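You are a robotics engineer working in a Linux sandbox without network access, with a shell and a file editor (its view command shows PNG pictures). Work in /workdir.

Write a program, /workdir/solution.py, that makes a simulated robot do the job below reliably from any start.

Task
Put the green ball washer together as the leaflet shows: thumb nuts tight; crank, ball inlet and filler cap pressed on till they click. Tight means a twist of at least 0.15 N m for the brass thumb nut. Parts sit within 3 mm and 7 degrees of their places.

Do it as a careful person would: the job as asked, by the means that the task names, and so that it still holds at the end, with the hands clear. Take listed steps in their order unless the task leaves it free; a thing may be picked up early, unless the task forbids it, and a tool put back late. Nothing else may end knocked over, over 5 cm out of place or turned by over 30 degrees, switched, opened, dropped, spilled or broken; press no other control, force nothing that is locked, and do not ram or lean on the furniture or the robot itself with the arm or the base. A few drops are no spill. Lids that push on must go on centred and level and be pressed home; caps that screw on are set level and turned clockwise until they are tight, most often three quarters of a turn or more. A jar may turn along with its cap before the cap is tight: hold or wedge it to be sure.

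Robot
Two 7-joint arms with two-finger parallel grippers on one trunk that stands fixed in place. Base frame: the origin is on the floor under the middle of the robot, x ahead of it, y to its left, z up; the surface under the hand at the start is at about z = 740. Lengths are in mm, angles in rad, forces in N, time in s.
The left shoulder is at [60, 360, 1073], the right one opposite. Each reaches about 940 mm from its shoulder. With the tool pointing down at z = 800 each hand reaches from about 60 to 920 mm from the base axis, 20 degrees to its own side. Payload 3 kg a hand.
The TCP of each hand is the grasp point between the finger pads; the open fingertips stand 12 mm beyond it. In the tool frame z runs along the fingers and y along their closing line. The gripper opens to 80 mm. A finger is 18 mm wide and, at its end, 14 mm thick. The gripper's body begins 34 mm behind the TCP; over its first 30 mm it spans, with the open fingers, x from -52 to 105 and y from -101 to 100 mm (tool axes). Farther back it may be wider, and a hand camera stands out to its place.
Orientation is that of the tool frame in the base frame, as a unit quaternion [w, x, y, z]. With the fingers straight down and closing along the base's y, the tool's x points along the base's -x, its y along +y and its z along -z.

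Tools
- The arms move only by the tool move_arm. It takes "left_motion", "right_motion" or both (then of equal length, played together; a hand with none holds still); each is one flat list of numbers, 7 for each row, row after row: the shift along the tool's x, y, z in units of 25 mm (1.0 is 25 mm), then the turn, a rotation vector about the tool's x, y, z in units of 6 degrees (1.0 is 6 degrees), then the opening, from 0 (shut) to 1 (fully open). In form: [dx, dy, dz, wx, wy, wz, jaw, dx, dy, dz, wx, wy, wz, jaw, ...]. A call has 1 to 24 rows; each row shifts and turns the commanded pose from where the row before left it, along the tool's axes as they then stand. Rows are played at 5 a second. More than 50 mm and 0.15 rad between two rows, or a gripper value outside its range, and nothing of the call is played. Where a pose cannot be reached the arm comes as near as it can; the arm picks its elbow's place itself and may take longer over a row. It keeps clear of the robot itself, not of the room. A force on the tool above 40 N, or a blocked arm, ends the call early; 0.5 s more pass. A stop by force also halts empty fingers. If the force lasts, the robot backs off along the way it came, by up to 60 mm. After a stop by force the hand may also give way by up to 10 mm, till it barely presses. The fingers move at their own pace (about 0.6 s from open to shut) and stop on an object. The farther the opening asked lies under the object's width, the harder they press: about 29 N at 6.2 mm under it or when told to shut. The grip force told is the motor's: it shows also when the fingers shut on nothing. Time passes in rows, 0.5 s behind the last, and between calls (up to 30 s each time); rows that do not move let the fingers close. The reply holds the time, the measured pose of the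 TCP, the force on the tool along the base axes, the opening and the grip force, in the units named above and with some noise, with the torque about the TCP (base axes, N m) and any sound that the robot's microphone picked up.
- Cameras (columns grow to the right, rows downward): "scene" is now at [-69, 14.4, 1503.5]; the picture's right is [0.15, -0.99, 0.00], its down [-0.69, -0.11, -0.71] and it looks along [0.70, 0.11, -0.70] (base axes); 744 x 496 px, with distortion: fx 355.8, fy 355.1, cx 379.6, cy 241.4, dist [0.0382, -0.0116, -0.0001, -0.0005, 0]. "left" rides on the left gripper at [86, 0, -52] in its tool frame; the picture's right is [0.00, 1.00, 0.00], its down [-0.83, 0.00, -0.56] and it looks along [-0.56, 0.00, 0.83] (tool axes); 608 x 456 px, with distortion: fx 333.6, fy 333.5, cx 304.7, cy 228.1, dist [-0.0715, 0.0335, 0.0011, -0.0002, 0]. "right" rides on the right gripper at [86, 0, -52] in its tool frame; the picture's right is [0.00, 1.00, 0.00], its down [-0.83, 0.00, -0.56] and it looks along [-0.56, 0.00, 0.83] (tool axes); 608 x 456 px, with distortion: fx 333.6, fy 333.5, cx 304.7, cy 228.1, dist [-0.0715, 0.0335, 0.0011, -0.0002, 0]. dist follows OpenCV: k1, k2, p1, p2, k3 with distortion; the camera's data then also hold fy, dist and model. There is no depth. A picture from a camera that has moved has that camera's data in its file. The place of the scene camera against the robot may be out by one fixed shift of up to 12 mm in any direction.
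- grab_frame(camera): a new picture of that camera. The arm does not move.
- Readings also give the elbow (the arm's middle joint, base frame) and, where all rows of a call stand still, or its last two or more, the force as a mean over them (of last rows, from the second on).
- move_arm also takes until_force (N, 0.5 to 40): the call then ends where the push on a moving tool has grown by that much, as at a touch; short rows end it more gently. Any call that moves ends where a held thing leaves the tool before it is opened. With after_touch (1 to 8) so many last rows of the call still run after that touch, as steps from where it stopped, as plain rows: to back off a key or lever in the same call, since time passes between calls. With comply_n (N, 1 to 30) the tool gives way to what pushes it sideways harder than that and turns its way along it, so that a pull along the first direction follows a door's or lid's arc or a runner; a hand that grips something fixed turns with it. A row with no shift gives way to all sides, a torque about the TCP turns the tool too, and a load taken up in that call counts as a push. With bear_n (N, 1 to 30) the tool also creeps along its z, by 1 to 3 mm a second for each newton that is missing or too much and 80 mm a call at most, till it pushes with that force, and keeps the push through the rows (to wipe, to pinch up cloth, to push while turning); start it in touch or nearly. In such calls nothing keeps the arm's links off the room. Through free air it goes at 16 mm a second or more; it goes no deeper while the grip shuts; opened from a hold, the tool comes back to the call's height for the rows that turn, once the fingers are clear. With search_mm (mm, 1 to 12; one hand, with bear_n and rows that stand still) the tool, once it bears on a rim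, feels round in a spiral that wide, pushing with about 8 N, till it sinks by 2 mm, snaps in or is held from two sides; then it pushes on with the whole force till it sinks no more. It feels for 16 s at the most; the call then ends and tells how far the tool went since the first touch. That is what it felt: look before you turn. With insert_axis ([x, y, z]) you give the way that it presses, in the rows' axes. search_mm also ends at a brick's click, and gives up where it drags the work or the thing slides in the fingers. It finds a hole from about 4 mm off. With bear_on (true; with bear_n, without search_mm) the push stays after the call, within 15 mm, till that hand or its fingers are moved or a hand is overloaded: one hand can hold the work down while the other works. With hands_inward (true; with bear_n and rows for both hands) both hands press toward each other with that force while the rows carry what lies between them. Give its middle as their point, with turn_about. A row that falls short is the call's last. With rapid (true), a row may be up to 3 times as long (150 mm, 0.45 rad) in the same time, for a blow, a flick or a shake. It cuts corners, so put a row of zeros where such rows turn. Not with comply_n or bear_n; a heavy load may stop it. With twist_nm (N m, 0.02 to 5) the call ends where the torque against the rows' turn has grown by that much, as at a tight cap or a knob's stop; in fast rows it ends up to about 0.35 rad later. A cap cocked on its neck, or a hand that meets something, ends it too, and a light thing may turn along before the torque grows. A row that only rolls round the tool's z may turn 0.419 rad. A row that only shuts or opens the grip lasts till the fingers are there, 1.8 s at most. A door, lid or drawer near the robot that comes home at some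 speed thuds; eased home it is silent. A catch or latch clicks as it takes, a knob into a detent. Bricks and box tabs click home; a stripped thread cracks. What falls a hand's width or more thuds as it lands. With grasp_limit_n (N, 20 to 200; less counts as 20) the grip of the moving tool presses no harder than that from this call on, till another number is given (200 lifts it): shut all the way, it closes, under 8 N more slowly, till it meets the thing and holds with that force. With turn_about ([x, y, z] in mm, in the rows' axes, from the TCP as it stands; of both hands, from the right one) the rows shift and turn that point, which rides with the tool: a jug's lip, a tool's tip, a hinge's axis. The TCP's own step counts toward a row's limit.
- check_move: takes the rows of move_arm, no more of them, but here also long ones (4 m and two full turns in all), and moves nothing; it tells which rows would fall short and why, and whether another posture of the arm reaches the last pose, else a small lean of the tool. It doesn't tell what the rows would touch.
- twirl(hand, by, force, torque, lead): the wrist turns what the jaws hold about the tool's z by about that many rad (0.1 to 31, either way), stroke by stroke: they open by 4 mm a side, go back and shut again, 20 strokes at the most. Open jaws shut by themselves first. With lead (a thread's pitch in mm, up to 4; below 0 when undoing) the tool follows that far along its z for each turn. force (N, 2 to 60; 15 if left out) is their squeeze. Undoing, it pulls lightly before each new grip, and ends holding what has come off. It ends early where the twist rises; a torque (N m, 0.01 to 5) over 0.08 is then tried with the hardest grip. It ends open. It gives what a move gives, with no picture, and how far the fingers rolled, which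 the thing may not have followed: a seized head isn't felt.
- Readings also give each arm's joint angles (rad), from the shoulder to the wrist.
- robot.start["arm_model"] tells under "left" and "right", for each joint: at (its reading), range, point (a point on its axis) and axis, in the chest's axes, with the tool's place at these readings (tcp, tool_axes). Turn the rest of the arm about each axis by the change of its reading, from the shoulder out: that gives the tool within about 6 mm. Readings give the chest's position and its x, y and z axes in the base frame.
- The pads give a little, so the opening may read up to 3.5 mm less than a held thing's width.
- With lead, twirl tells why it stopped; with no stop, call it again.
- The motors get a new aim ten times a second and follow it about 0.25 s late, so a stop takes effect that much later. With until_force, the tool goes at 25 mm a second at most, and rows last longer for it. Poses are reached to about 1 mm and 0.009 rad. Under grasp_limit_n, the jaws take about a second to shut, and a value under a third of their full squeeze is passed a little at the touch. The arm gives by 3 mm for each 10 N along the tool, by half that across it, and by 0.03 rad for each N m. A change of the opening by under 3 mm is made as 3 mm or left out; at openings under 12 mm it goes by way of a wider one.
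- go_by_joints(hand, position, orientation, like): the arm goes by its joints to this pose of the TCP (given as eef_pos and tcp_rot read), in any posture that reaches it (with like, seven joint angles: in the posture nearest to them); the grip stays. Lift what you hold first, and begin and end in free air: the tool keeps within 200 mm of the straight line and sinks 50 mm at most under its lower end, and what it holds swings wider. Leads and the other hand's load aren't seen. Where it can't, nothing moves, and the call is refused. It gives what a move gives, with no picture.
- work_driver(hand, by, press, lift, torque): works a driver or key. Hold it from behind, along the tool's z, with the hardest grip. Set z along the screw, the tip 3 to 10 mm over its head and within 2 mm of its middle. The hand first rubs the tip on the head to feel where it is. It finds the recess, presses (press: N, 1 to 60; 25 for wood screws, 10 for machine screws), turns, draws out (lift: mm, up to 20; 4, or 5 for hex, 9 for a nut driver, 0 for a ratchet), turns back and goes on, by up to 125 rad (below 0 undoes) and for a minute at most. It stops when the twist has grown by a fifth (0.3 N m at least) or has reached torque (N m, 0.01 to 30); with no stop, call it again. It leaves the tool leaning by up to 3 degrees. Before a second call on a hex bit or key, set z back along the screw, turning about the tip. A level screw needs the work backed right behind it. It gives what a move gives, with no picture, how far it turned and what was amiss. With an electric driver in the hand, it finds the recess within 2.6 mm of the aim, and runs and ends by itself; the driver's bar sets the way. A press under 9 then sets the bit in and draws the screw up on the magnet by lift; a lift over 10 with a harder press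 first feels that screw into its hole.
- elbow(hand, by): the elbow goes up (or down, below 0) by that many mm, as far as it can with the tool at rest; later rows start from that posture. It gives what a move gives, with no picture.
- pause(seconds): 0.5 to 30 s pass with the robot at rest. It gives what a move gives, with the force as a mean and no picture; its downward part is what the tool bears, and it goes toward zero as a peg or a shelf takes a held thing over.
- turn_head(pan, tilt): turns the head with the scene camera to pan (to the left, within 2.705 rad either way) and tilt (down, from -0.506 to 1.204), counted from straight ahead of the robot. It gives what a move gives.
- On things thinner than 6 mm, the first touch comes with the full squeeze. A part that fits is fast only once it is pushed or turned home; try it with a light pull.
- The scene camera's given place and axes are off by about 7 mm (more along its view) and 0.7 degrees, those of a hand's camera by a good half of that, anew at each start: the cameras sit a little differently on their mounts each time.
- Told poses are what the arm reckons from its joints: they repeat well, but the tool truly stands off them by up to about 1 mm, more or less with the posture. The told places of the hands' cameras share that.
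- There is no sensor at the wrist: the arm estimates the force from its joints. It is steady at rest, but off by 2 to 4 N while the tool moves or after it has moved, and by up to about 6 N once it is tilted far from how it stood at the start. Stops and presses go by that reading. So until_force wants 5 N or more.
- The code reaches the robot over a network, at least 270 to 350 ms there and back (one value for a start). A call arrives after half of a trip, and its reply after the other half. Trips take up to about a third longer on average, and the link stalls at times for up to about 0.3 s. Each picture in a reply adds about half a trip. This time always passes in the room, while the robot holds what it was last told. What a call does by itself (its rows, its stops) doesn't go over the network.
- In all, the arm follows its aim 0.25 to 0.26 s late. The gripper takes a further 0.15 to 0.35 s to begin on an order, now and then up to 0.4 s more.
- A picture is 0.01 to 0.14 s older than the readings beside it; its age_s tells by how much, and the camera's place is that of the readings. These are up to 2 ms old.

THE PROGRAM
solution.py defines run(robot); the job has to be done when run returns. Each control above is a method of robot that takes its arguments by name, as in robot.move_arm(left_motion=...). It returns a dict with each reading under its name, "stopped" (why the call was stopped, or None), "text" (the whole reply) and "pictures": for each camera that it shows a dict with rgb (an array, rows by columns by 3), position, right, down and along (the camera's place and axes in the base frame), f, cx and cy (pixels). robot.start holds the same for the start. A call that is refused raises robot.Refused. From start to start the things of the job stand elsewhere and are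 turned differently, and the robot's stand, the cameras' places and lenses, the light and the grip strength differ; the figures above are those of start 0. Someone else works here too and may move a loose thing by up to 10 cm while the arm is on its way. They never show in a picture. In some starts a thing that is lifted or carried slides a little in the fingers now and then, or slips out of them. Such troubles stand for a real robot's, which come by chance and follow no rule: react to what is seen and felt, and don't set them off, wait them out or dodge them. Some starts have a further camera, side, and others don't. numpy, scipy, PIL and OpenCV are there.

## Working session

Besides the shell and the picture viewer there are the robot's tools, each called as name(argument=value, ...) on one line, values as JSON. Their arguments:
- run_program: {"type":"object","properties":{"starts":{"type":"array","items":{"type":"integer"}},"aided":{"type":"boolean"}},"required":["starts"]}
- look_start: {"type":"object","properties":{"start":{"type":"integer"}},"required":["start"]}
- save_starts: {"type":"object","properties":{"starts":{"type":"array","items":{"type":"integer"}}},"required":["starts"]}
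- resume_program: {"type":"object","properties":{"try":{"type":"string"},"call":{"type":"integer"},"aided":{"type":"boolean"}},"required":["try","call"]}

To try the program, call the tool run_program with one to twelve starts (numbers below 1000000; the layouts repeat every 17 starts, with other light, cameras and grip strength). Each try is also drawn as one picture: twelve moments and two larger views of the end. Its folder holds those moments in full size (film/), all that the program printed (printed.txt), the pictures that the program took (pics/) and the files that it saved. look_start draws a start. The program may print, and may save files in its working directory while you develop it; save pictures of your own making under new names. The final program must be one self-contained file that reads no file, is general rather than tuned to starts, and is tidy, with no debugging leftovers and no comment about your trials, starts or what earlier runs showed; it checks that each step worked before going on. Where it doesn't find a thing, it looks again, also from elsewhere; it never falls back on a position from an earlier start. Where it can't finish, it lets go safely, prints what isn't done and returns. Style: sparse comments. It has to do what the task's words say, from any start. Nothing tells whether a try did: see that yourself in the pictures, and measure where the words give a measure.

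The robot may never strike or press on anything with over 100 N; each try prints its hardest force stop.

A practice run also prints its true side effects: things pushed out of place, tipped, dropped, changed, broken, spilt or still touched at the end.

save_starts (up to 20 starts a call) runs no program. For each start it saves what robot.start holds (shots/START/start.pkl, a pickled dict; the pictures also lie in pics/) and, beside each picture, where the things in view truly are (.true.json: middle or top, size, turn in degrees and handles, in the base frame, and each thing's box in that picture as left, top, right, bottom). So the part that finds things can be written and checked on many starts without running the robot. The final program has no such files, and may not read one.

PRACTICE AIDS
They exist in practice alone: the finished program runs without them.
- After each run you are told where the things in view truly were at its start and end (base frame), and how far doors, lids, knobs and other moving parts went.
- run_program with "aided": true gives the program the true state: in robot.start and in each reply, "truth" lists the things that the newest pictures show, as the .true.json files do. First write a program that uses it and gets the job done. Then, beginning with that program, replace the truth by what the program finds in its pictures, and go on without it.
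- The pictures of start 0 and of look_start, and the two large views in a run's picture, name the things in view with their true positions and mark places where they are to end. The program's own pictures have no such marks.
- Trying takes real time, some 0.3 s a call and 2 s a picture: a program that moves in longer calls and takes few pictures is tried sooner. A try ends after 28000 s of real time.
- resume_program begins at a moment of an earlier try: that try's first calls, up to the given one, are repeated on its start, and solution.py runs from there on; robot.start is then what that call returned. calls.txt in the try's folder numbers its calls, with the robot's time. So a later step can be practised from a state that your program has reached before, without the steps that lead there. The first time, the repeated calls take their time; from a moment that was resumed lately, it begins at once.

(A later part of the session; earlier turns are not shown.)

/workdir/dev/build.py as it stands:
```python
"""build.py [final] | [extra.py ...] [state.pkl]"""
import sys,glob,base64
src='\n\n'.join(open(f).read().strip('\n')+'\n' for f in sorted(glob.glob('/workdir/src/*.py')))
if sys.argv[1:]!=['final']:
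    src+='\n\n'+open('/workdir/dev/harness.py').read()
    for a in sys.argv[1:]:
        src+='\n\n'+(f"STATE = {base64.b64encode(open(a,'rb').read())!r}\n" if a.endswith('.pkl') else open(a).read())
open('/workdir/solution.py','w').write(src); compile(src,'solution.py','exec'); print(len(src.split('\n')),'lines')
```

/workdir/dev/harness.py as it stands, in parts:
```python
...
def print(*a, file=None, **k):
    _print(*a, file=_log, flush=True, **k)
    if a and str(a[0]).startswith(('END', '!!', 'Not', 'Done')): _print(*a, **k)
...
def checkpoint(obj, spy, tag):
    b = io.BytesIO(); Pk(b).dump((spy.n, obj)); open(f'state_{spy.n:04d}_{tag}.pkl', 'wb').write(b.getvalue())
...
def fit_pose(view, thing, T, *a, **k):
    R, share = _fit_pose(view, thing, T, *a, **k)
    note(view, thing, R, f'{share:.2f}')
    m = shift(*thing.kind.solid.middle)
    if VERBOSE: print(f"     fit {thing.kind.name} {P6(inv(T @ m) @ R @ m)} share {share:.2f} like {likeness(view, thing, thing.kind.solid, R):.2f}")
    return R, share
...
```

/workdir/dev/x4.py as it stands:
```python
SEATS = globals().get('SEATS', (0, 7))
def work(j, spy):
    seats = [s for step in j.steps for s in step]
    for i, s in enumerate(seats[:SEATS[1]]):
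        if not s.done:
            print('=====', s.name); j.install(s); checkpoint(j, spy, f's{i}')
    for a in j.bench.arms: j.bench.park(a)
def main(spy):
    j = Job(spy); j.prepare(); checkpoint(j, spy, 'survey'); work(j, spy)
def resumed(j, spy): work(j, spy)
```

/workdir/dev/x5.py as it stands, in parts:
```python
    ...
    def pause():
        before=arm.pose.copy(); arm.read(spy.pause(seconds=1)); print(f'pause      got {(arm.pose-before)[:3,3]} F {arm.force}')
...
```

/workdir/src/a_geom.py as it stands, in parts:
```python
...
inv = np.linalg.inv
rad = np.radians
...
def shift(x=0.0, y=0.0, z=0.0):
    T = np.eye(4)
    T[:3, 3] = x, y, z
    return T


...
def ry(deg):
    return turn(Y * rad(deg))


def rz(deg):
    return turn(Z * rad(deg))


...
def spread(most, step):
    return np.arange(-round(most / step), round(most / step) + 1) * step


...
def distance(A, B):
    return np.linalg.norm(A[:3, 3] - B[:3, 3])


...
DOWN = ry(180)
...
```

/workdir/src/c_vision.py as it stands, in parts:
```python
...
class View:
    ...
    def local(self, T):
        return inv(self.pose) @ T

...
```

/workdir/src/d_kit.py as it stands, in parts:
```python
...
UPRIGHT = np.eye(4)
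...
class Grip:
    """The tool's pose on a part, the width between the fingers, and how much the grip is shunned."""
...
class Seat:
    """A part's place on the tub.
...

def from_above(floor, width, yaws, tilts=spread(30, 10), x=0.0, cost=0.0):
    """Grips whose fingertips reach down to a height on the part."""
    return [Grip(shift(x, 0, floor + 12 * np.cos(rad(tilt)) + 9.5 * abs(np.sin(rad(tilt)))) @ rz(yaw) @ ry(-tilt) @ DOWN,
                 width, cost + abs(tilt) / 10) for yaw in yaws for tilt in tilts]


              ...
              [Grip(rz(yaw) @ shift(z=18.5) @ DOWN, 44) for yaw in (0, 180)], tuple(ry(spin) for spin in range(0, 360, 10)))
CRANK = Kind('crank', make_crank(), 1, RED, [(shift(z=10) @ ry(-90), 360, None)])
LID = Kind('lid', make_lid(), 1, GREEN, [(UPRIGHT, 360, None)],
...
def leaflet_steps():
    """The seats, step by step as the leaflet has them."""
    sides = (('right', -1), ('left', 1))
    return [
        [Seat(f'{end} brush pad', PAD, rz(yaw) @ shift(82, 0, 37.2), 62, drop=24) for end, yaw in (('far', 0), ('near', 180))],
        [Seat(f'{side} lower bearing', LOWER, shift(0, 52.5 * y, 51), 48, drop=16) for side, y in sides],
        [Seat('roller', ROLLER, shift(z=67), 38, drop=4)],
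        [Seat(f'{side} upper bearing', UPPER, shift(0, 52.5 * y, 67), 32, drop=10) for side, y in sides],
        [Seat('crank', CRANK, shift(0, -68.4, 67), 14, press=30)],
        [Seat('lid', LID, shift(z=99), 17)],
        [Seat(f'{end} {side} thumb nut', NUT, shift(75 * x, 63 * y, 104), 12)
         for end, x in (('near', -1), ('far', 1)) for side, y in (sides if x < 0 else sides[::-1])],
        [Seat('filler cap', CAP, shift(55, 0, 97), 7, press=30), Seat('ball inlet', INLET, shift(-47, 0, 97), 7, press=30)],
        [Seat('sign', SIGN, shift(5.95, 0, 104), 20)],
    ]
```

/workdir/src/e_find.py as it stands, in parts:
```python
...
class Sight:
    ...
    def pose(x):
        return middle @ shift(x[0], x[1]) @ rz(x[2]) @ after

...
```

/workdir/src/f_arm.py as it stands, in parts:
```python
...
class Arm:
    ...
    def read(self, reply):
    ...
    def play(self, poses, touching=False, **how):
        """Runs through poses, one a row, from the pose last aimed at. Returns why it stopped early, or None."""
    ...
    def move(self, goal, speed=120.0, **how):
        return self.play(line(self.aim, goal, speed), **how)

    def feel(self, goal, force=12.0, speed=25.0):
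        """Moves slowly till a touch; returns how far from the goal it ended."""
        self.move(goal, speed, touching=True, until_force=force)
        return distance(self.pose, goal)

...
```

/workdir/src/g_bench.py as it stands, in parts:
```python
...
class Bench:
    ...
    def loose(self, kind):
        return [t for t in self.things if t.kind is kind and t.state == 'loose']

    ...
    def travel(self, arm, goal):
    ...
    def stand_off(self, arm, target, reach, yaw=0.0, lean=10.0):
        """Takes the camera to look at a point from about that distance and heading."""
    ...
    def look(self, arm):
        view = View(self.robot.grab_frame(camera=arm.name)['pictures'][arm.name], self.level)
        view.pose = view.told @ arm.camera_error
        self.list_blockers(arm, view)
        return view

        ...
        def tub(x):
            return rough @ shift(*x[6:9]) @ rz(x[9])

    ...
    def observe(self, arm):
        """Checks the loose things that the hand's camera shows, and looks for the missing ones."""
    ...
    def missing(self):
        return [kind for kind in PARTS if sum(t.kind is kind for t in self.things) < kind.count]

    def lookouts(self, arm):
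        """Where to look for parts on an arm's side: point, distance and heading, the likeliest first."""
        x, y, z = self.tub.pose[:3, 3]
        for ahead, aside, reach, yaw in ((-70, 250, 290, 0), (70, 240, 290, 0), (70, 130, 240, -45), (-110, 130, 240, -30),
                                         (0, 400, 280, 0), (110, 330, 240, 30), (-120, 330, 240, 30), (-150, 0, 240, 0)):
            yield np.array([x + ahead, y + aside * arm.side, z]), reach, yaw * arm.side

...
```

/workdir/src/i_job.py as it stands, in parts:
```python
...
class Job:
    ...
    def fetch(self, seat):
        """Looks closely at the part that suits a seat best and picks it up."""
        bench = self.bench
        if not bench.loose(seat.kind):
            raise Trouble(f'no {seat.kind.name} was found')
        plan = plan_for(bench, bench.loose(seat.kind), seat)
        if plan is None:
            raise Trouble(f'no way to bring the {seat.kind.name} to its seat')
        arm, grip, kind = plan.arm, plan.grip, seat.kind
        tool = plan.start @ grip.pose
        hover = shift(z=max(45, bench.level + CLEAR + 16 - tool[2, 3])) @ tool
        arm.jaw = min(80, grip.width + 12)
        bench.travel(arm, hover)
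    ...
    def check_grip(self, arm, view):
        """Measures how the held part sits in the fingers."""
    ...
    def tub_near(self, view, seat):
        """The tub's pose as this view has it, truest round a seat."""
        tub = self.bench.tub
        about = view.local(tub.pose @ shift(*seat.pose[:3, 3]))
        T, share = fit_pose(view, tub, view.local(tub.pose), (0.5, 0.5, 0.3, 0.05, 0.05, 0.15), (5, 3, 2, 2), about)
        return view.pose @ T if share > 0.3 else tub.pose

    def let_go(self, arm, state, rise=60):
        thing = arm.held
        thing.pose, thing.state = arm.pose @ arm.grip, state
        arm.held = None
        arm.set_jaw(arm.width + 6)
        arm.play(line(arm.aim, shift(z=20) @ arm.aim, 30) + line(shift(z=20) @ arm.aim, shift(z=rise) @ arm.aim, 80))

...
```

```bash
cd /workdir; cat > dev/sub.py <<'E'
def sub(p,a,b):
    p='/workdir/src/'+[f for f in __import__('os').listdir('/workdir/src') if f.startswith(p)][0] if len(p)==1 else p
    s=open(p).read(); assert s.count(a)>=1,(p,a); open(p,'w').write(s.replace(a,b))
E
cat > dev/log.sh <<'E'
#!/bin/bash
# log.sh RUN [from-regex] : compact log
sed -n "/${2:-=====}/,\$p" /workdir/runs/$1*/log.txt | grep -v ' pic ' | sed "s/{'until_force': \([0-9.]*\)}/u\1/; s/ q3 [-0-9.]*//; s/ move / /; s/, / /g; s/  */ /g" | cut -c1-${W:-190}
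E
chmod +x dev/log.sh
python3 - <<'E'
exec(open('dev/sub.py').read())
s=open('src/g_bench.py').read()
s+='''
    def seek(self, kind, near):
        """Looks for a part that is not where it was: first close by, then everywhere."""
        arms = sorted(self.arms, key=lambda arm: arm.side * (self.tub.pose[1, 3] - near[1]))
        close = [(arms[0], (np.r_[near[:2], self.level], reach, yaw * arms[0].side))
                 for reach, yaw in ((270, 0), (230, -70), (230, 70))]
        for arm, lookout in close + [(arm, lookout) for arm in arms for lookout in self.lookouts(arm)]:
            if kind not in self.missing():
                break
            if self.stand_off(arm, *lookout):
                self.observe(arm)
'''
open('src/g_bench.py','w').write(s)
sub('i',"""        if not bench.loose(seat.kind):
""","""        if seat.kind in bench.missing():
            bench.seek(seat.kind, next((p for kind, p in bench.mistakes[::-1] if kind is seat.kind), bench.tub.middle))
        if not bench.loose(seat.kind):
""")
sub('d',"shift(82, 0, 37.2)","shift(82, 0, 38.5)")
sub('d',"shift(0, 52.5 * y, 51)","shift(0, 52.5 * y, 52)")
sub('d',"shift(z=67)","shift(z=68)")
sub('d',"shift(0, 52.5 * y, 67)","shift(0, 52.5 * y, 68)")
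sub('d',"shift(0, -68.4, 67)","shift(0, -68.4, 68)")
E
ls runs/015_start0/*.pkl; sed -i 's/^def resumed(j, spy): work(j, spy)/def resumed(j, spy):\n    for a, b in zip(sum(j.steps, []), sum(leaflet_steps(), [])): a.__dict__.update({k: v for k, v in b.__dict__.items() if k not in ("thing", "done")})\n    work(j, spy)/' dev/x4.py; python3 dev/build.py dev/x4.py runs/015_start0/state_0088_s2.pkl
```

```text
runs/015_start0/fits.pkl
runs/015_start0/state_0051_s0.pkl
runs/015_start0/state_0069_s1.pkl
runs/015_start0/state_0088_s2.pkl
1640 lines
```

resume_program(try="015_start0", call=88)

```text
start 0: the program ran to its end; ended at 439 s after 108 calls; force stops 0; side effects: none; picture: runs/016_start0/film.png
truly, at the start (base frame, mm): blue brush pad middle [805.0, 197.0, 770.0], turned -88.0 degrees; white lower bearing middle [603.0, -77.0, 748.0], turned -86.0 degrees; black upper bearing middle [662.0, -227.0, 756.0], turned -66.0 degrees; blue brush pad middle [902.0, 277.0, 770.0], turned -55.0 degrees; white lower bearing middle [785.0, -58.0, 748.0], turned -89.0 degrees; black upper bearing middle [825.0, -309.0, 756.0], turned -58.0 degrees; cream brush roller middle [805.0, -166.0, 772.0], turned 13.0 degrees; green washer lid middle [643.0, 258.0, 752.0], turned -91.0 degrees; white flag sign middle [799.0, 402.0, 780.0], turned -87.0 degrees; red-handled crank middle [642.0, -143.0, 750.0], turned -14.0 degrees; brass thumb nut middle [541.0, -214.0, 746.0], turned -89.0 degrees; brass thumb nut middle [586.0, -249.0, 746.0], turned -84.0 degrees; brass thumb nut middle [563.0, -158.0, 746.0], turned -107.0 degrees; brass thumb nut middle [601.0, -208.0, 746.0], turned -95.0 degrees; yellow ball inlet middle [589.0, 419.0, 755.0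], turned -69.0 degrees; blue filler cap middle [688.0, 404.0, 750.0], turned -56.0 degrees
truly, at the end (base frame, mm): blue brush pad middle [795.0, 50.0, 809.0], turned -90.0 degrees; white lower bearing middle [720.0, -3.0, 800.0], turned -90.0 degrees; black upper bearing middle [720.0, -3.0, 824.0], turned -90.0 degrees; blue brush pad middle [691.0, 37.0, 761.0], turned -166.0 degrees; white lower bearing middle [720.0, 102.0, 800.0], turned -90.0 degrees; black upper bearing middle [720.0, 102.0, 824.0], turned -90.0 degrees; cream brush roller middle [720.0, 39.0, 807.0], turned 0.0 degrees; green washer lid middle [643.0, 258.0, 752.0], turned -91.0 degrees; white flag sign middle [799.0, 402.0, 780.0], turned -87.0 degrees; red-handled crank middle [642.0, -143.0, 750.0], turned -14.0 degrees; brass thumb nut middle [541.0, -214.0, 746.0], turned -89.0 degrees; brass thumb nut middle [586.0, -249.0, 746.0], turned -84.0 degrees; brass thumb nut middle [563.0, -158.0, 746.0], turned -107.0 degrees; brass thumb nut middle [601.0, -208.0, 746.0], turned -95.0 degrees; yellow ball inlet middle [589.0, 419.0, 755.0], turned -69.0 degrees; blue filler cap middle [688.0, 404.0, 750.0], turned -56.0 degrees
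END calls 196 robot time 439 real 165 cpu 18
```

```bash
cd /workdir; dev/log.sh 016 'missed'
```

```text
the fingers missed the lower bearing
PLAN left lower bearing 1.5s cost 38.8 right w36 from [784.6 -59.0 739.9 | 0.0 0.0 1.2] to [568.5 118.7 740.1 | 0.0 0.0 -45.0] direct False tool [784.6 -59.0 760.0 | 18.1 -26.2 67.5] -> [568
 #97 221s r n1 [784.8 -59.8 840.7] F[-0.2 0.1 -0.3] o47.6 g0.0 
 spot lower bearing [731.6 -99.1 748.1] yaw 8 0.48+0.88 vis 0.23 range 112
 observe 0.3s LOST lower bearing [784.62 -58.98 747.89]
the lower bearing is not where it was
 #99 225s r n13 [751.0 -56.4 916.6] F[-0.1 -0.5 0.5] o47.6 g0.0 
 observe 0.6s cran0.0 bear1.5 roll0.7 
 #101 230s r n12 [777.1 -74.5 880.8] F[-0.8 -0.5 1.0] o47.6 g0.2 
 spot roller [ 804.7 -165.5 772.1] yaw 13 0.74+0.57 vis 0.86 range 186
 observe 1.1s cran1.4 +roller 
 #103 237s r n24 [789.6 -65.2 881.0] F[-1.1 -0.3 -0.9] o47.6 g0.1 
 spot lower bearing [ 662.1 -226.7 748.1] yaw 25 0.38+0.63 vis 0.66 range 326
 observe 0.9s cran0.0 bear0.0 roll0.0 
 #105 242s r n12 [606.5 -198.5 934.8] F[1.8 -0.3 -0.8] o47.6 g0.0 
 spot lower bearing [730.3 -98.7 748.1] yaw 8 0.55+0.83 vis 0.87 range 341
 observe 0.5s cran0.0 nut0.7 nut0.0 nut0.3 bear1.1 nut0.0 +lower bearing 
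PLAN left lower bearing 2.0s cost 21.1 right w33.6 from [730.3 -98.7 740.1 | 0.0 0.0 7.8] to [548.5 -81.3 740.1 | -0.0 -0.0 -90.0] direct False tool [730.3 -98.7 755.1 | 0.0 -0.0 97.8] -> [5
 #107 249s r n15 [730.3 -98.4 839.9] F[-1.6 -1.6 -0.1] o44.8 g0.0 
 spot roller [ 805. -166.5 772.1] yaw 14 0.59+0.64 vis 0.71 range 138
 spot lower bearing [731.5 -98.9 748.1] yaw 8 0.48+0.85 vis 1.00 range 171
 observe 1.0s cran0.4 +roller bear1.2 
no room to take the lower bearing
PLAN left lower bearing 1.8s cost 26.3 right w33.6 from [731.5 -98.9 740.1 | 0.0 0.0 8.2] to [548.5 -81.3 740.1 | -0.0 -0.0 -90.0] direct False tool [731.5 -98.9 760.1 | 0.0 -0.0 98.2] -> [5
 #109 254s r n1 [731.4 -98.6 841.2] F[-1.4 -1.2 -0.8] o44.8 g0.1 
 spot lower bearing [731.4 -99.1 748.1] yaw 8 0.53+0.97 vis 1.00 range 172
 observe 0.5s cran0.2 +lower bearing 
 #111 256s r n1 [731.5 -99.5 841.2] F[-1.7 -0.6 -0.6] o44.8 g0.1 
 #112 260s r n17 [731.8 -99.2 759.9] F[-0.1 -0.4 0.1] o44.8 g0.0 u10 
 #113 262s r n1 [731.7 -99.2 759.9] F[-0.1 -0.5 0.2] o33.6 g29.5 
 #114 265s r n12 [730.9 -99.0 865.2] F[-0.7 -1.0 0.6] o33.6 g29.2 
 fit lower bearing [0.1 1.1 -0.4 | 1.3 0.1 -0.1] share 0.83 like 0.35
 #116 270s r n15 [547.5 -81.4 840.6] F[-0.6 -0.5 -1.2] o33.6 g29.0 
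 observe 0.1s nut0.5 nut0.5 nut0.6 bear0.4 nut0.4 
 fit lower bearing [-0.1 0.4 -0.3 | -0.2 0.1 -0.1] share 0.84 like 0.96
 #119 275s r n16 [547.5 -81.2 763.6] F[-1.5 -0.6 0.0] o33.6 g28.9 u10 
 #120 277s r n4 [548.0 -81.2 760.0] F[0.1 -1.2 0.6] o33.6 g29.0 u6 
 #121 278s r n1 [547.9 -81.2 760.0] F[-0.1 -1.1 -0.2] o39.5 g0.1 
 #122 282s r n11 [547.2 -81.5 844.9] F[-0.8 -1.4 -0.6] o39.5 g0.1 
PLAN left lower bearing 1.0s cost 3.0 left w13.8 from [548.5 -81.3 740.1 | -0.0 -0.0 -90.0] to [719.0 101.7 792.1 | 0.0 0.0 -0.1] direct True tool [548.5 -81.3 757.1 | -0.0 -0.0 -90.0] -> [7
 #123 288s r n21 [429.8 -470.4 1020.3] F[0.2 -0.2 -0.1] o39.5 g0.1 
 #124 293s l n20 [560.2 -3.9 835.4] F[-2.2 -0.9 0.7] o25.8 g0.1 
the arm did not get there
PLAN left lower bearing 1.0s cost 3.0 left w13.8 from [548.5 -81.3 740.1 | -0.0 -0.0 -90.0] to [719.0 101.7 792.1 | 0.0 0.0 -0.1] direct True tool [548.5 -81.3 757.1 | -0.0 -0.0 -90.0] -> [7
 #125 296s l n6 [548.9 -81.4 841.2] F[-2.7 0.0 -0.1] o25.8 g0.0 
 spot lower bearing [547.9 -81.3 748.1] yaw 90 0.72+0.94 vis 1.00 range 169
 observe 0.4s cran0.0 nut0.0 bear0.3 nut0.0 +lower bearing 
 #127 298s l n1 [547.7 -81.3 841.2] F[-2.3 1.0 0.0] o25.8 g0.0 
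 #128 302s l n17 [547.8 -81.0 758.1] F[-1.8 -1.6 1.6] o25.8 g0.1 u10 
 #129 304s l n1 [547.8 -81.0 758.3] F[-1.5 -1.5 1.9] o13.7 g28.7 
 #130 307s l n12 [548.9 -80.7 866.6] F[-2.8 -0.1 0.0] o13.7 g28.9 
 fit lower bearing [-0.0 0.2 -0.5 | -0.1 0.3 -0.2] share 0.77 like 0.67
 #132 312s l n18 [717.8 101.4 900.5] F[-3.1 -1.1 -0.8] o13.7 g29.1 
 #133 315s l n7 [718.3 102.0 868.8] F[-0.4 -2.6 0.5] o13.7 g28.8 u12.0 
 fit lower bearing [-1.2 -0.0 0.8 | -0.1 0.0 0.3] share 0.84 like 0.99
 fit tub [0.2 0.2 0.2 | -0.0 0.0 -0.1] share 0.59 like 0.88
 #135 316s l n1 [720.0 101.9 868.1] F[-0.1 -1.7 -0.2] o13.7 g29.3 
 fit lower bearing [-0.1 0.0 0.1 | 0.1 -0.0 0.1] share 0.88 like 0.99
 fit tub [0.1 0.1 0.3 | -0.0 -0.0 -0.0] share 0.64 like 0.85
 #137 318s l n2 [719.8 101.8 861.3] F[-0.4 -2.3 0.9] o13.7 g28.5 
 #138 320s l n3 [719.7 101.7 862.0] F[-1.8 -1.5 0.6] o13.7 g28.7 
 #139 322s l n3 [720.5 101.3 861.4] F[-0.9 -0.4 1.9] o13.7 g28.5 
 #140 323s l n3 [720.7 101.4 861.8] F[-1.3 -1.2 0.7] o13.7 g28.4 
above [720.1 101.6 861.2 | 0.2 -0.3 -0.5] miss [ 0.59 -0.23 0.6 ] 0.24425114854599414
rise 0.0 4.7037516
 #141 325s l n11 [720.4 102.0 855.8] F[-0.3 -1.7 0.8] o13.7 g29.4 u8 stopped in row 3 (left hand): the force on the tool changed by as much as was asked; the commanded pose now lies on the r
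left 45.6062279772609
 #142 326s l n1 [720.5 102.1 855.9] F[-0.3 -2.1 0.8] o19.6 g0.2 
 #143 329s l n10 [720.0 101.7 928.4] F[-2.0 -1.2 -0.1] o19.6 g0.1 
 fit tub [0.1 0.2 0.2 | -0.0 0.0 -0.0] share 0.75 like 0.88
 fit lower bearing [-1.0 -0.1 -0.2 | 0.0 -0.1 -0.1] share 0.92 like 0.96
===== roller
PLAN roller 0.1s cost 2.3 right w44 from [802.6 -156.5 772.1 | 0.0 0.0 13.8] to [718.9 49.2 808.1 | 0.0 0.0 -0.1] direct True tool [802.6 -156.5 790.6 | 0.0 -0.0 13.8] -> [718.9 49.2 826.6 |
 #145 335s l n21 [429.9 469.5 1020.4] F[-1.5 -1.5 0.3] o19.6 g0.1 
 #146 339s r n18 [801.9 -155.3 841.5] F[-1.4 -2.1 0.9] o55.4 g0.0 
 observe 0.1s roll1.3 
 #148 341s r n1 [801.8 -155.5 841.7] F[-1.4 -2.2 0.9] o55.4 g0.0 
 #149 344s r n11 [801.9 -155.1 792.0] F[-1.3 -0.3 0.4] o55.4 g0.1 u10 
 #150 346s r n1 [801.9 -155.4 791.8] F[-1.3 -0.2 0.3] o43.7 g28.9 
 #151 349s r n10 [802.1 -156.5 866.8] F[-0.4 -0.5 -1.4] o43.7 g28.8 
 fit roller [1.3 -0.1 -1.0 | 0.3 -0.2 0.4] share 0.75 like 0.84
 #153 354s r n15 [717.6 50.2 930.2] F[-0.2 -0.7 -1.5] o43.7 g29.5 
 #154 357s r n11 [718.1 49.4 876.6] F[0.2 -0.3 -0.3] o43.7 g28.4 u12.0 
 fit roller [-0.0 0.0 -0.0 | -0.0 0.0 -0.1] share 0.86 like 0.81
 fit tub [0.4 0.3 0.1 | 0.0 -0.0 0.0] share 0.63 like 0.86
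 #156 359s r n2 [718.2 49.6 869.9] F[-1.1 -1.2 0.2] o43.7 g29.1 
above [718.3 49.7 869.9 | -0.2 0.1 -0.4] miss [-0.11 -0.12 -0. ] 0.22746276923550002
rise 0.0 3.715798
 #157 362s r n9 [717.8 49.3 828.6] F[-0.3 -2.1 -0.4] o43.7 g28.6 u8 
left 0.7267855799678928
 #158 364s r n1 [717.7 49.3 828.6] F[-0.7 -2.0 1.1] o49.8 g0.0 
 #159 366s r n9 [718.0 49.6 891.9] F[0.3 0.0 -1.1] o49.8 g0.1 
 fit tub [0.1 0.2 0.1 | -0.0 -0.0 0.1] share 0.65 like 0.88
 fit roller [0.4 -0.7 -2.1 | 0.2 -0.2 0.0] share 0.69 like 0.89
===== right upper bearing
PLAN right upper bearing 0.5s cost 1.2 right w13.8 from [660.5 -227.5 739.9 | 0.0 0.0 24.3] to [718.8 -3.3 808.1 | 0.0 0.0 -0.1] direct True tool [660.5 -227.5 766.9 | 0.0 -0.0 24.3] -> [718
 #161 370s r n11 [659.1 -227.1 841.3] F[-1.5 1.4 -0.1] o25.8 g0.0 
 spot thumb nut [ 585.4 -249.2 746.1] yaw 0 0.85+0.94 vis 1.00 range 150
 spot upper bearing [ 661.1 -227.7 755.6] yaw 24 0.85+0.83 vis 1.00 range 166
 observe 0.3s cran0.6 nut1.1 bear0.5 nut1.6 +thumb nut +upper bearing 
 #163 372s r n1 [660.0 -227.2 840.7] F[-0.1 0.8 0.4] o25.8 g0.1 
 #164 376s r n15 [660.6 -227.9 767.2] F[-0.3 -1.4 -0.3] o25.8 g0.0 u10 
 #165 378s r n1 [660.5 -228.0 767.1] F[-0.2 -1.4 -0.2] o13.7 g28.8 
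 #166 381s r n11 [659.6 -227.4 865.7] F[0.0 -1.8 -1.4] o13.7 g29.1 
 fit upper bearing [0.7 -0.1 -0.1 | 0.0 -0.0 -0.0] share 0.71 like 0.99
 #168 385s r n13 [717.1 -2.6 884.6] F[0.0 -1.4 -1.3] o13.7 g29.1 
 #169 386s r n2 [717.0 -3.0 876.7] F[-1.5 -1.2 -0.1] o13.7 g28.7 u12.0 
 fit upper bearing [-1.1 0.1 -0.6 | 0.1 0.3 -0.1] share 0.50 like 0.90
 fit tub [0.3 0.2 0.1 | 0.0 -0.0 -0.1] share 0.59 like 0.82
 #171 388s r n1 [718.8 -2.6 878.3] F[-0.3 -1.6 0.2] o13.7 g28.7 
 fit upper bearing [-0.2 -0.0 -0.2 | 0.1 -1.1 -0.0] share 0.57 like 0.91
 fit tub [0.4 0.4 0.1 | 0.0 0.0 -0.0] share 0.57 like 0.79
 #173 390s r n2 [719.1 -2.8 870.7] F[-2.4 -1.9 0.1] o13.7 g28.9 
above [719.3 -2.8 871.1 | -0.1 0.8 0.1] miss [-0.19 0.01 -0.44] 0.22692894679698147
rise 0.0 6.305237
 #174 393s r n7 [718.9 -2.3 839.2] F[-1.8 -1.4 2.5] o13.7 g28.9 u8 stopped in row 7 (right hand): the force on the tool changed by as much as was asked; the commanded pose now lies on the ro
left 3.1253125784731064
 #175 394s r n1 [719.4 -3.3 839.3] F[-1.8 -1.2 1.9] o19.9 g0.1 
 #176 397s r n9 [719.0 -2.9 895.9] F[-2.0 0.0 0.0] o19.9 g0.1 
 fit tub [1.0 0.3 0.1 | 0.0 0.0 0.1] share 0.72 like 0.85
 fit upper bearing [-0.4 -0.0 0.1 | 1.6 -0.7 0.4] share 0.81 like 0.78
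===== left upper bearing
PLAN left upper bearing 0.4s cost 3.5 right w13.8 from [823.7 -309.0 739.9 | 0.0 0.0 31.8] to [719.0 101.7 808.1 | 0.0 0.0 -0.1] direct True tool [823.7 -309.0 768.4 | 2.8 -9.7 31.7] -> [719
 #178 402s r n12 [822.8 -309.3 840.6] F[-1.3 0.6 1.1] o25.8 g0.0 
 spot upper bearing [ 824.8 -309.5 755.6] yaw 32 0.86+0.86 vis 1.00 range 157
 observe 0.2s +upper bearing 
 #180 403s r n1 [824.2 -309.6 840.0] F[-1.7 -0.4 0.6] o25.8 g0.0 
 #181 407s r n15 [824.5 -309.4 768.5] F[-0.8 -1.6 0.2] o25.8 g0.0 u10 
 #182 409s r n1 [824.4 -309.4 768.7] F[-0.7 -1.6 0.3] o13.7 g29.9 
 #183 412s r n11 [823.8 -309.2 866.5] F[-1.2 -0.2 -1.0] o13.7 g29.2 
 fit upper bearing [0.5 -0.1 -0.2 | 0.3 -0.2 -0.1] share 0.74 like 0.98
 #185 417s r n19 [718.1 102.2 901.2] F[-0.8 -0.7 1.9] o13.7 g28.8 
 #186 419s r n5 [718.5 102.2 879.1] F[-0.8 0.0 0.5] o13.7 g28.9 u12.0 
 fit upper bearing [-0.2 -0.1 0.0 | 0.1 -0.2 0.2] share 0.68 like 0.98
 fit tub [0.5 0.3 0.1 | 0.0 0.0 0.1] share 0.59 like 0.81
 #188 421s r n2 [719.4 102.1 872.5] F[-2.4 -1.0 -0.4] o13.7 g29.1 
 #189 423s r n3 [719.1 102.9 872.5] F[-0.3 -2.3 0.4] o13.7 g28.7 
 #190 424s r n3 [718.8 102.1 872.5] F[-1.6 0.0 0.0] o13.7 g28.7 
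above [718.9 102.3 872.0 | -0.4 -9.5 0.1] miss [-0.06 -0.2 0.49] 0.20612616563098016
rise 0.0 6.7084503
 #191 427s r n7 [718.9 102.1 837.5] F[-1.9 -0.3 1.0] o13.7 g28.6 u8 
left 0.5301748632827543
 #192 428s r n1 [718.9 102.1 837.4] F[-2.0 -0.3 1.1] o19.9 g0.1 
 #193 431s r n9 [719.3 101.9 894.6] F[-1.5 0.0 -1.0] o19.9 g0.0 
 fit tub [0.6 0.2 -0.3 | 0.0 0.0 0.1] share 0.69 like 0.84
 fit upper bearing [-0.2 -0.5 -0.5 | 0.0 0.4 0.1] share 0.89 like 0.85
 #195 437s r n24 [455.4 -417.8 1007.7] F[-0.1 -1.0 -0.4] o19.9 g0.1 
 #196 439s r n3 [429.1 -469.3 1019.6] F[-1.2 0.8 0.0] o19.9 g0.2 
END calls 196 robot time 439 real 165 cpu 18
```

```bash
cd /workdir; python3 dev/show.py 016 134wn 144wn 155wn 160wn 170wn 194wn; ls runs/016_start0/film
```

```text
00_90s.png
01_101s.png
02_125s.png
03_142s.png
04_174s.png
05_195s.png
06_230s.png
07_256s.png
08_304s.png
09_339s.png
10_397s.png
11_439s.png
```

View /workdir/v/a.png

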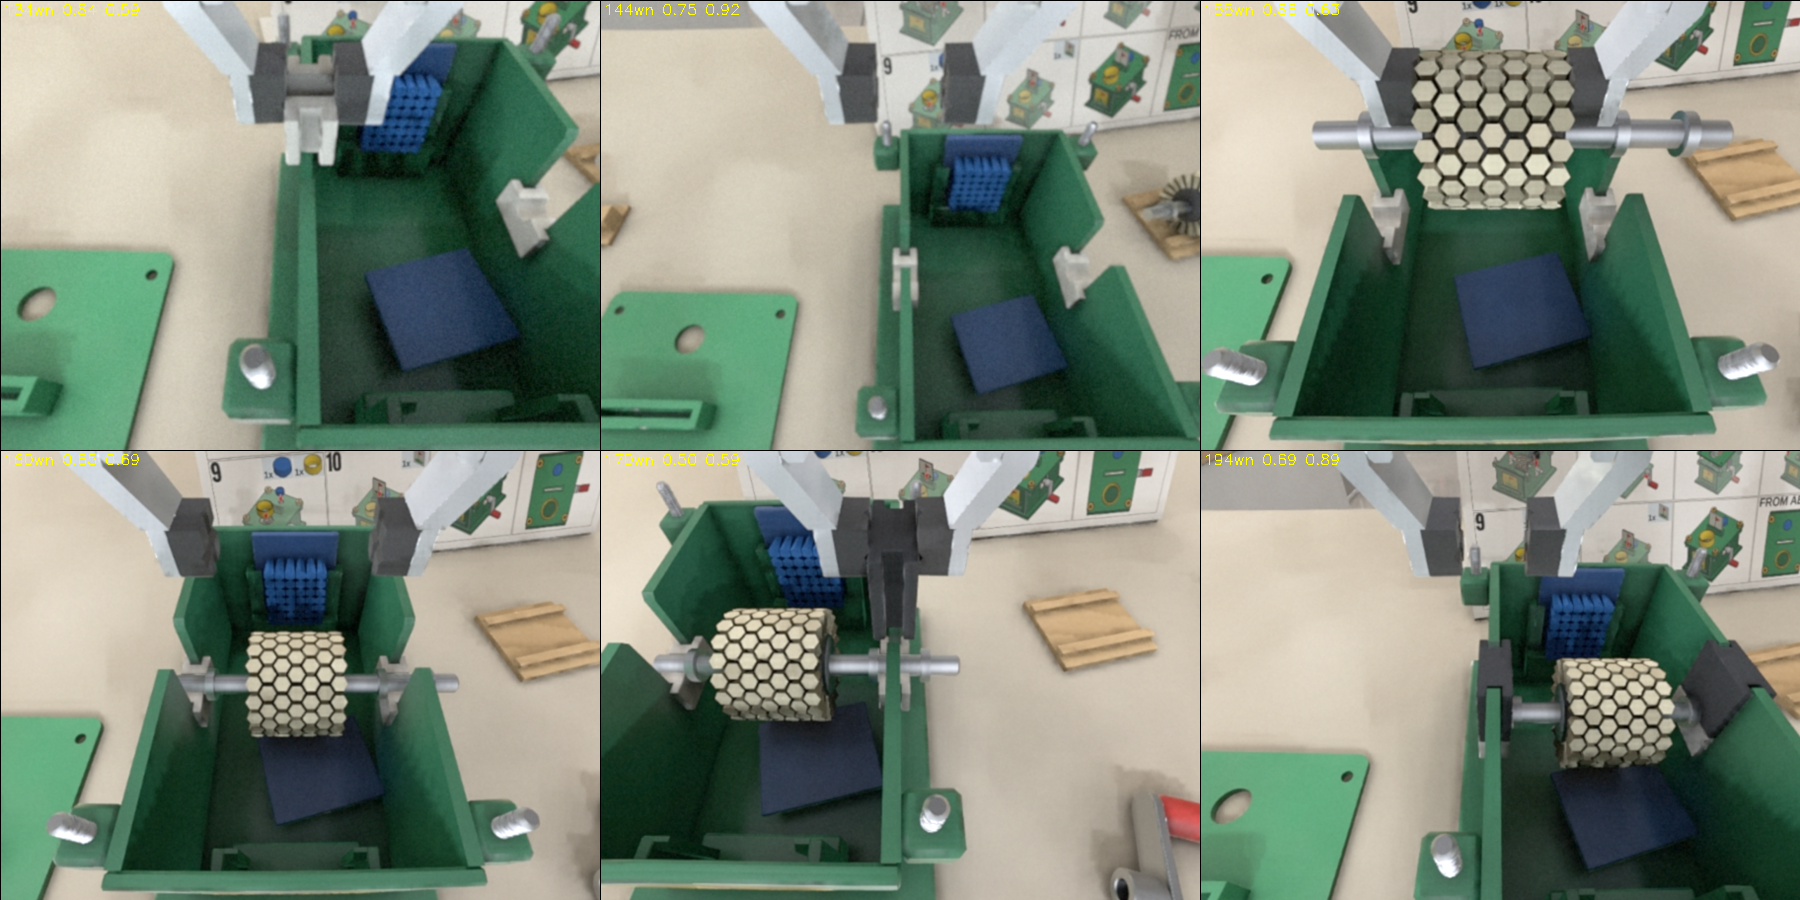

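```bash
cd /workdir; python3 - <<'E'
import cv2,numpy as np,glob
ims=[cv2.imread(f) for f in sorted(glob.glob('runs/016_start0/film/*.png'))[3:7]]
print(ims[0].shape)
h,w=ims[0].shape[:2]
cv2.imwrite('v/a.png',np.vstack([np.hstack(ims[:2]),np.hstack(ims[2:])]))
E
sed -n '55,72p' runs/016_start0/calls.txt | tr '\n' ';'; echo; sed -n '1,40p' runs/015_start0/calls.txt | tr '\n' ';'; cat runs/016_start0/printed.txt; ls runs/016_start0/pics | head -8
```

```text
(400, 640, 3)
55 128.4 s move_arm;56 131.2 s move_arm;57 133.3 s move_arm;58 136.0 s move_arm;59 136.4 s grab_frame;60 142.3 s move_arm;61 143.6 s move_arm;62 145.3 s move_arm;63 145.7 s grab_frame;64 147.2 s move_arm;65 148.7 s move_arm;66 151.6 s move_arm;67 153.1 s move_arm;68 156.0 s move_arm;69 156.4 s grab_frame;70 163.1 s move_arm;71 167.2 s move_arm;72 167.6 s grab_frame;
1 3.4 s move_arm;2 8.1 s move_arm;3 8.5 s grab_frame;4 13.7 s move_arm;5 14.2 s grab_frame;6 17.9 s move_arm;7 18.3 s grab_frame;8 24.4 s move_arm;9 25.7 s move_arm;10 26.1 s grab_frame;11 30.0 s move_arm;12 30.4 s grab_frame;13 36.6 s move_arm;14 38.2 s move_arm;15 38.6 s grab_frame;16 42.2 s move_arm;17 42.6 s grab_frame;18 46.4 s move_arm;19 46.8 s grab_frame;20 53.0 s move_arm;21 57.3 s move_arm;22 57.8 s grab_frame;23 61.5 s move_arm;24 61.9 s grab_frame;25 68.0 s move_arm;26 69.4 s move_arm;27 69.9 s grab_frame;28 73.8 s move_arm;29 74.2 s grab_frame;30 80.4 s move_arm;31 82.1 s move_arm;32 82.6 s grab_frame;33 86.2 s move_arm;34 86.7 s grab_frame;35 90.3 s move_arm;36 90.7 s grab_frame;37 95.1 s move_arm;38 95.5 s grab_frame;39 97.1 s move_arm;40 99.7 s move_arm;END calls 196 robot time 439 real 165 cpu 18
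115_right.json
115_right.png
119_right.json
119_right.png
127_right.json
127_right.png
129_right.json
129_right.png
```

View /workdir/v/a.png

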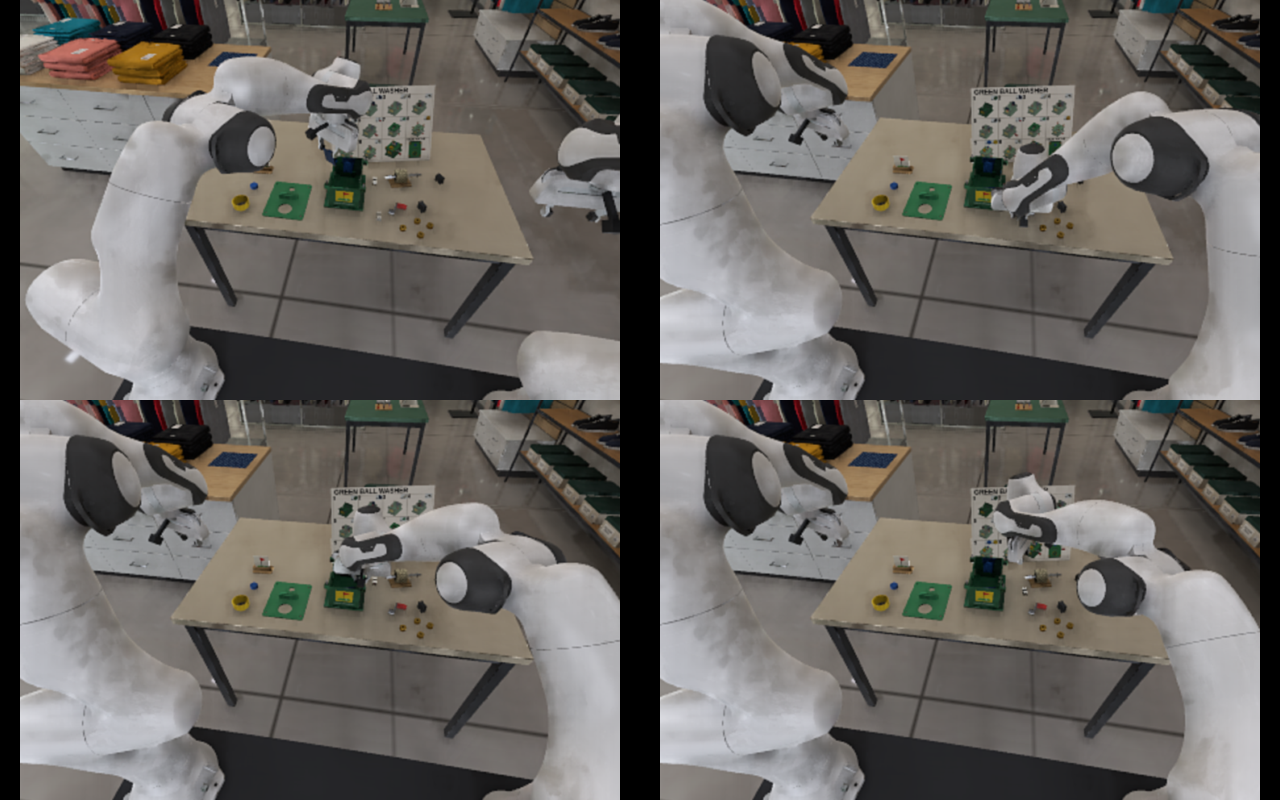

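```bash
cd /workdir; python3 - <<'E'
exec(open('dev/sub.py').read())
sub('d','''def from_above(floor, width, yaws, tilts=spread(30, 10), x=0.0, cost=0.0):
    """Grips whose fingertips reach down to a height on the part."""
    return [Grip(shift(x, 0, floor + 12 * np.cos(rad(tilt)) + 9.5 * abs(np.sin(rad(tilt)))) @ rz(yaw) @ ry(-tilt) @ DOWN,
                 width, cost + abs(tilt) / 10) for yaw in yaws for tilt in tilts]''','''def from_above(floor, width, yaws, tilts=spread(30, 10), at=UPRIGHT, cost=0.0):
    """Grips whose fingertips reach down to a height over a place on the part."""
    return [Grip(at @ shift(z=floor + 12 * np.cos(rad(tilt)) + 9.5 * abs(np.sin(rad(tilt)))) @ rz(yaw) @ ry(-tilt) @ DOWN,
                 width, cost + abs(tilt) / 10) for yaw in yaws for tilt in tilts]''')
sub('d',"x=6)","at=shift(6))")
sub('d',"[(shift(z=10) @ ry(-90), 360, None)])","[(shift(z=10) @ ry(-90), 360, None)],\n             [grip for side in (90, -90) for grip in from_above(-7, 19.4, (90, -90), spread(20, 10), shift(0, -39.5, -42) @ ry(side))])")
sub('d',"Seat('crank', CRANK, shift(0, -68.4, 68), 14","Seat('crank', CRANK, shift(0, -68.4, 67.4) @ ry(-90), 14")
sub('d',"ROLLER, shift(z=68)","ROLLER, shift(z=67.4)")
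E
cat > dev/x6.py <<'E'
def resumed(j, spy):
    for a, b in zip(sum(j.steps, []), sum(leaflet_steps(), [])): a.__dict__.update({k: v for k, v in b.__dict__.items() if k not in ("thing", "done")})
    b=j.bench; seat=j.steps[5][0]
    for _ in range(4):
        try:
            plan=j.fetch(seat); break
        except Trouble as t: print(t)
    arm=plan.arm; pose=plan.stop; thing=arm.held
    b.travel(arm, shift(y=-24) @ pose @ inv(arm.grip))
    for _ in range(2):
        view=b.look(arm); j.check_grip(arm,view)
        tub=j.tub_near(view,seat); pose=tub@seat.pose
        roller=j.steps[2][0].thing
        fit_pose(view,roller,view.local(roller.pose),(1,2,1,.3,.1,.3))
        tool=pose@inv(arm.grip); arm.move(shift(y=-21)@tool,25)
    arm.move(shift(y=-16)@tool,25); print('miss',(arm.pose-shift(y=-16)@tool)[:3,3]); b.look(arm)
    checkpoint(j,spy,'crank')
    print('left',arm.feel(tool,10,15)); view=b.look(arm); j.check_grip(arm,view)
    if distance(arm.pose,tool)>10:
        arm.play([arm.aim]*3,touching=True,bear_n=10,search_mm=3,insert_axis=[float(v) for v in arm.aim[1,:3]]); arm.aim=arm.pose
        print('left',(tool-arm.pose)[:3,3]); view=b.look(arm); j.check_grip(arm,view)
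    j.let_go(arm,'seated',30); b.look(arm); spy.pause(seconds=2); b.look(arm)
    checkpoint(j,spy,'cranked')
E
ls runs/016_start0/*.pkl; python3 dev/build.py dev/x6.py runs/016_start0/state_0194_s6.pkl
```

```text
runs/016_start0/fits.pkl
runs/016_start0/state_0144_s3.pkl
runs/016_start0/state_0160_s4.pkl
runs/016_start0/state_0177_s5.pkl
runs/016_start0/state_0194_s6.pkl
1652 lines
```

resume_program(try="016_start0", call=194)

```text
start 0: the program ran to its end; ended at 466 s after 13 calls; force stops 1, the hardest at 40 N; side effects: course lid is still touched; picture: runs/017_start0/film.png
truly, at the start (base frame, mm): blue brush pad middle [805.0, 197.0, 770.0], turned -88.0 degrees; white lower bearing middle [603.0, -77.0, 748.0], turned -86.0 degrees; black upper bearing middle [662.0, -227.0, 756.0], turned -66.0 degrees; blue brush pad middle [902.0, 277.0, 770.0], turned -55.0 degrees; white lower bearing middle [785.0, -58.0, 748.0], turned -89.0 degrees; black upper bearing middle [825.0, -309.0, 756.0], turned -58.0 degrees; cream brush roller middle [805.0, -166.0, 772.0], turned 13.0 degrees; green washer lid middle [643.0, 258.0, 752.0], turned -91.0 degrees; white flag sign middle [799.0, 402.0, 780.0], turned -87.0 degrees; red-handled crank middle [642.0, -143.0, 750.0], turned -14.0 degrees; brass thumb nut middle [541.0, -214.0, 746.0], turned -89.0 degrees; brass thumb nut middle [586.0, -249.0, 746.0], turned -84.0 degrees; brass thumb nut middle [563.0, -158.0, 746.0], turned -107.0 degrees; brass thumb nut middle [601.0, -208.0, 746.0], turned -95.0 degrees; yellow ball inlet middle [589.0, 419.0, 755.0], turned -69.0 degrees; blue filler cap middle [688.0, 404.0, 750.0], turned -56.0 degrees
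truly, at the end (base frame, mm): blue brush pad middle [787.0, 44.0, 809.0], turned -88.0 degrees; white lower bearing middle [713.0, -11.0, 800.0], turned -88.0 degrees; black upper bearing middle [662.0, -227.0, 756.0], turned -66.0 degrees; white lower bearing middle [548.0, -81.0, 748.0], turned 180.0 degrees; black upper bearing middle [825.0, -309.0, 756.0], turned -58.0 degrees; cream brush roller middle [727.0, 40.0, 778.0], turned 57.0 degrees; green washer lid middle [725.0, 26.0, 898.0], turned -90.0 degrees; white flag sign middle [799.0, 402.0, 780.0], turned -87.0 degrees; red-handled crank middle [642.0, -143.0, 750.0], turned -14.0 degrees; brass thumb nut middle [541.0, -214.0, 746.0], turned -89.0 degrees; brass thumb nut middle [586.0, -249.0, 746.0], turned -84.0 degrees; brass thumb nut middle [563.0, -158.0, 746.0], turned -107.0 degrees; brass thumb nut middle [601.0, -208.0, 746.0], turned -95.0 degrees; yellow ball inlet middle [589.0, 419.0, 755.0], turned -69.0 degrees; blue filler cap middle [688.0, 404.0, 750.0], turned -56.0 degrees; green washer tub middle [712.0, 41.0, 798.0], turned -88.0 degrees
!! Traceback (most recent call last):
  File "solution.py", line 1617, in run
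    resumed(obj, spy)
    ~~~~~~~^^^^^^^^^^
  File "solution.py", line 1634, in resumed
    b.travel(arm, shift(y=-24) @ pose @ inv(arm.grip))
    ~~~~~~~~^^^^^^^^^^^^^^^^^^^^^^^^^^^^^^^^^^^^^^^^^^
  File "solution.py", line 1107, in travel
    raise Trouble('something is in the way')
<run_path>.Trouble: something is in the way

END calls 207 robot time 466 real 30 cpu 1
```

```bash
cd /workdir; W=420 dev/log.sh 017 'PLAN'
```

```text
PLAN lid 0.1s cost 0.5 left w70.6 from [641.5 257.3 740.1 | 0.0 0.0 -0.8] to [718.9 49.2 839.1 | 0.0 0.0 -0.1] direct True tool [647.5 257.2 760.1 | -0.0 -0.0 -0.8] -> [724.9 49.2 859.1 | -0.0 -0.0 -0.1]
 #195 433s r n24 [534.8 -519.9 1062.4] F[-1.7 0.3 -0.1] o19.9 g0.0 
 #196 436s l n13 [687.4 0.5 827.5] F[-2.1 0.2 0.0] o80.1 g0.1 stops so far: 1 the hardest at 40 N stopped in row 12 (left hand): the force on the tool passed its limit at 40 N (the readings are from after the stop); the commanded pose is now the measured one
the arm did not get there
PLAN lid 0.0s cost 0.5 left w70.6 from [641.5 257.3 740.1 | 0.0 0.0 -0.8] to [718.9 49.2 839.1 | 0.0 0.0 -0.1] direct True tool [647.5 257.2 760.1 | -0.0 -0.0 -0.8] -> [724.9 49.2 859.1 | -0.0 -0.0 -0.1]
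 #197 442s l n21 [647.9 258.4 900.1] F[-1.0 -0.9 -0.5] o80.1 g0.0 stops so far: 1 the hardest at 40 N
 #198 445s l n12 [648.2 258.3 841.7] F[-1.7 -0.4 -0.4] o80.1 g0.1 u12.0 stops so far: 1 the hardest at 40 N
 spot lid [636.9 257.6 752.6] yaw -1 0.74+0.56 vis 0.93 range 161
 observe 0.4s cap1.9 +lid 
 #200 447s l n1 [644.3 258.7 841.8] F[-1.3 -0.2 -0.6] o80.1 g0.1 stops so far: 1 the hardest at 40 N
 #201 452s l n17 [643.9 258.8 760.3] F[-0.4 -1.6 1.2] o80.1 g0.1 u10 stops so far: 1 the hardest at 40 N
 #202 454s l n1 [643.8 258.8 760.5] F[-0.8 -0.7 0.7] o70.0 g28.9 stops so far: 1 the hardest at 40 N
 #203 457s l n12 [647.7 258.8 866.2] F[-1.3 -0.9 -2.6] o70.0 g28.8 stops so far: 1 the hardest at 40 N
 fit lid [1.1 0.1 -0.1 | -0.0 -1.0 -0.1] share 0.55 like 0.89
 #205 461s l n14 [725.2 25.9 900.3] F[-2.4 -0.3 -1.4] o70.0 g29.0 stops so far: 1 the hardest at 40 N
 #206 464s l n9 [726.5 25.5 876.3] F[-0.3 -0.5 1.7] o70.0 g28.6 u12.0 stops so far: 1 the hardest at 40 N stopped in row 9 (left hand): the force on the tool changed by as much as was asked; the commanded pose now lies on the row's line as far along as the tool got
 #207 466s l n4 [725.3 26.3 905.6] F[-2.1 0.1 -2.7] o70.0 g28.5 stops so far: 1 the hardest at 40 N
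!! Traceback (most recent call last):
 File "solution.py" line 1617 in run
 resumed(obj spy)
 ~~~~~~~^^^^^^^^^^
 File "solution.py" line 1634 in resumed
 b.travel(arm shift(y=-24) @ pose @ inv(arm.grip))
 ~~~~~~~~^^^^^^^^^^^^^^^^^^^^^^^^^^^^^^^^^^^^^^^^^^
 File "solution.py" line 1107 in travel
 raise Trouble('something is in the way')
<run_path>.Trouble: something is in the way

END calls 207 robot time 466 real 30 cpu 1
```

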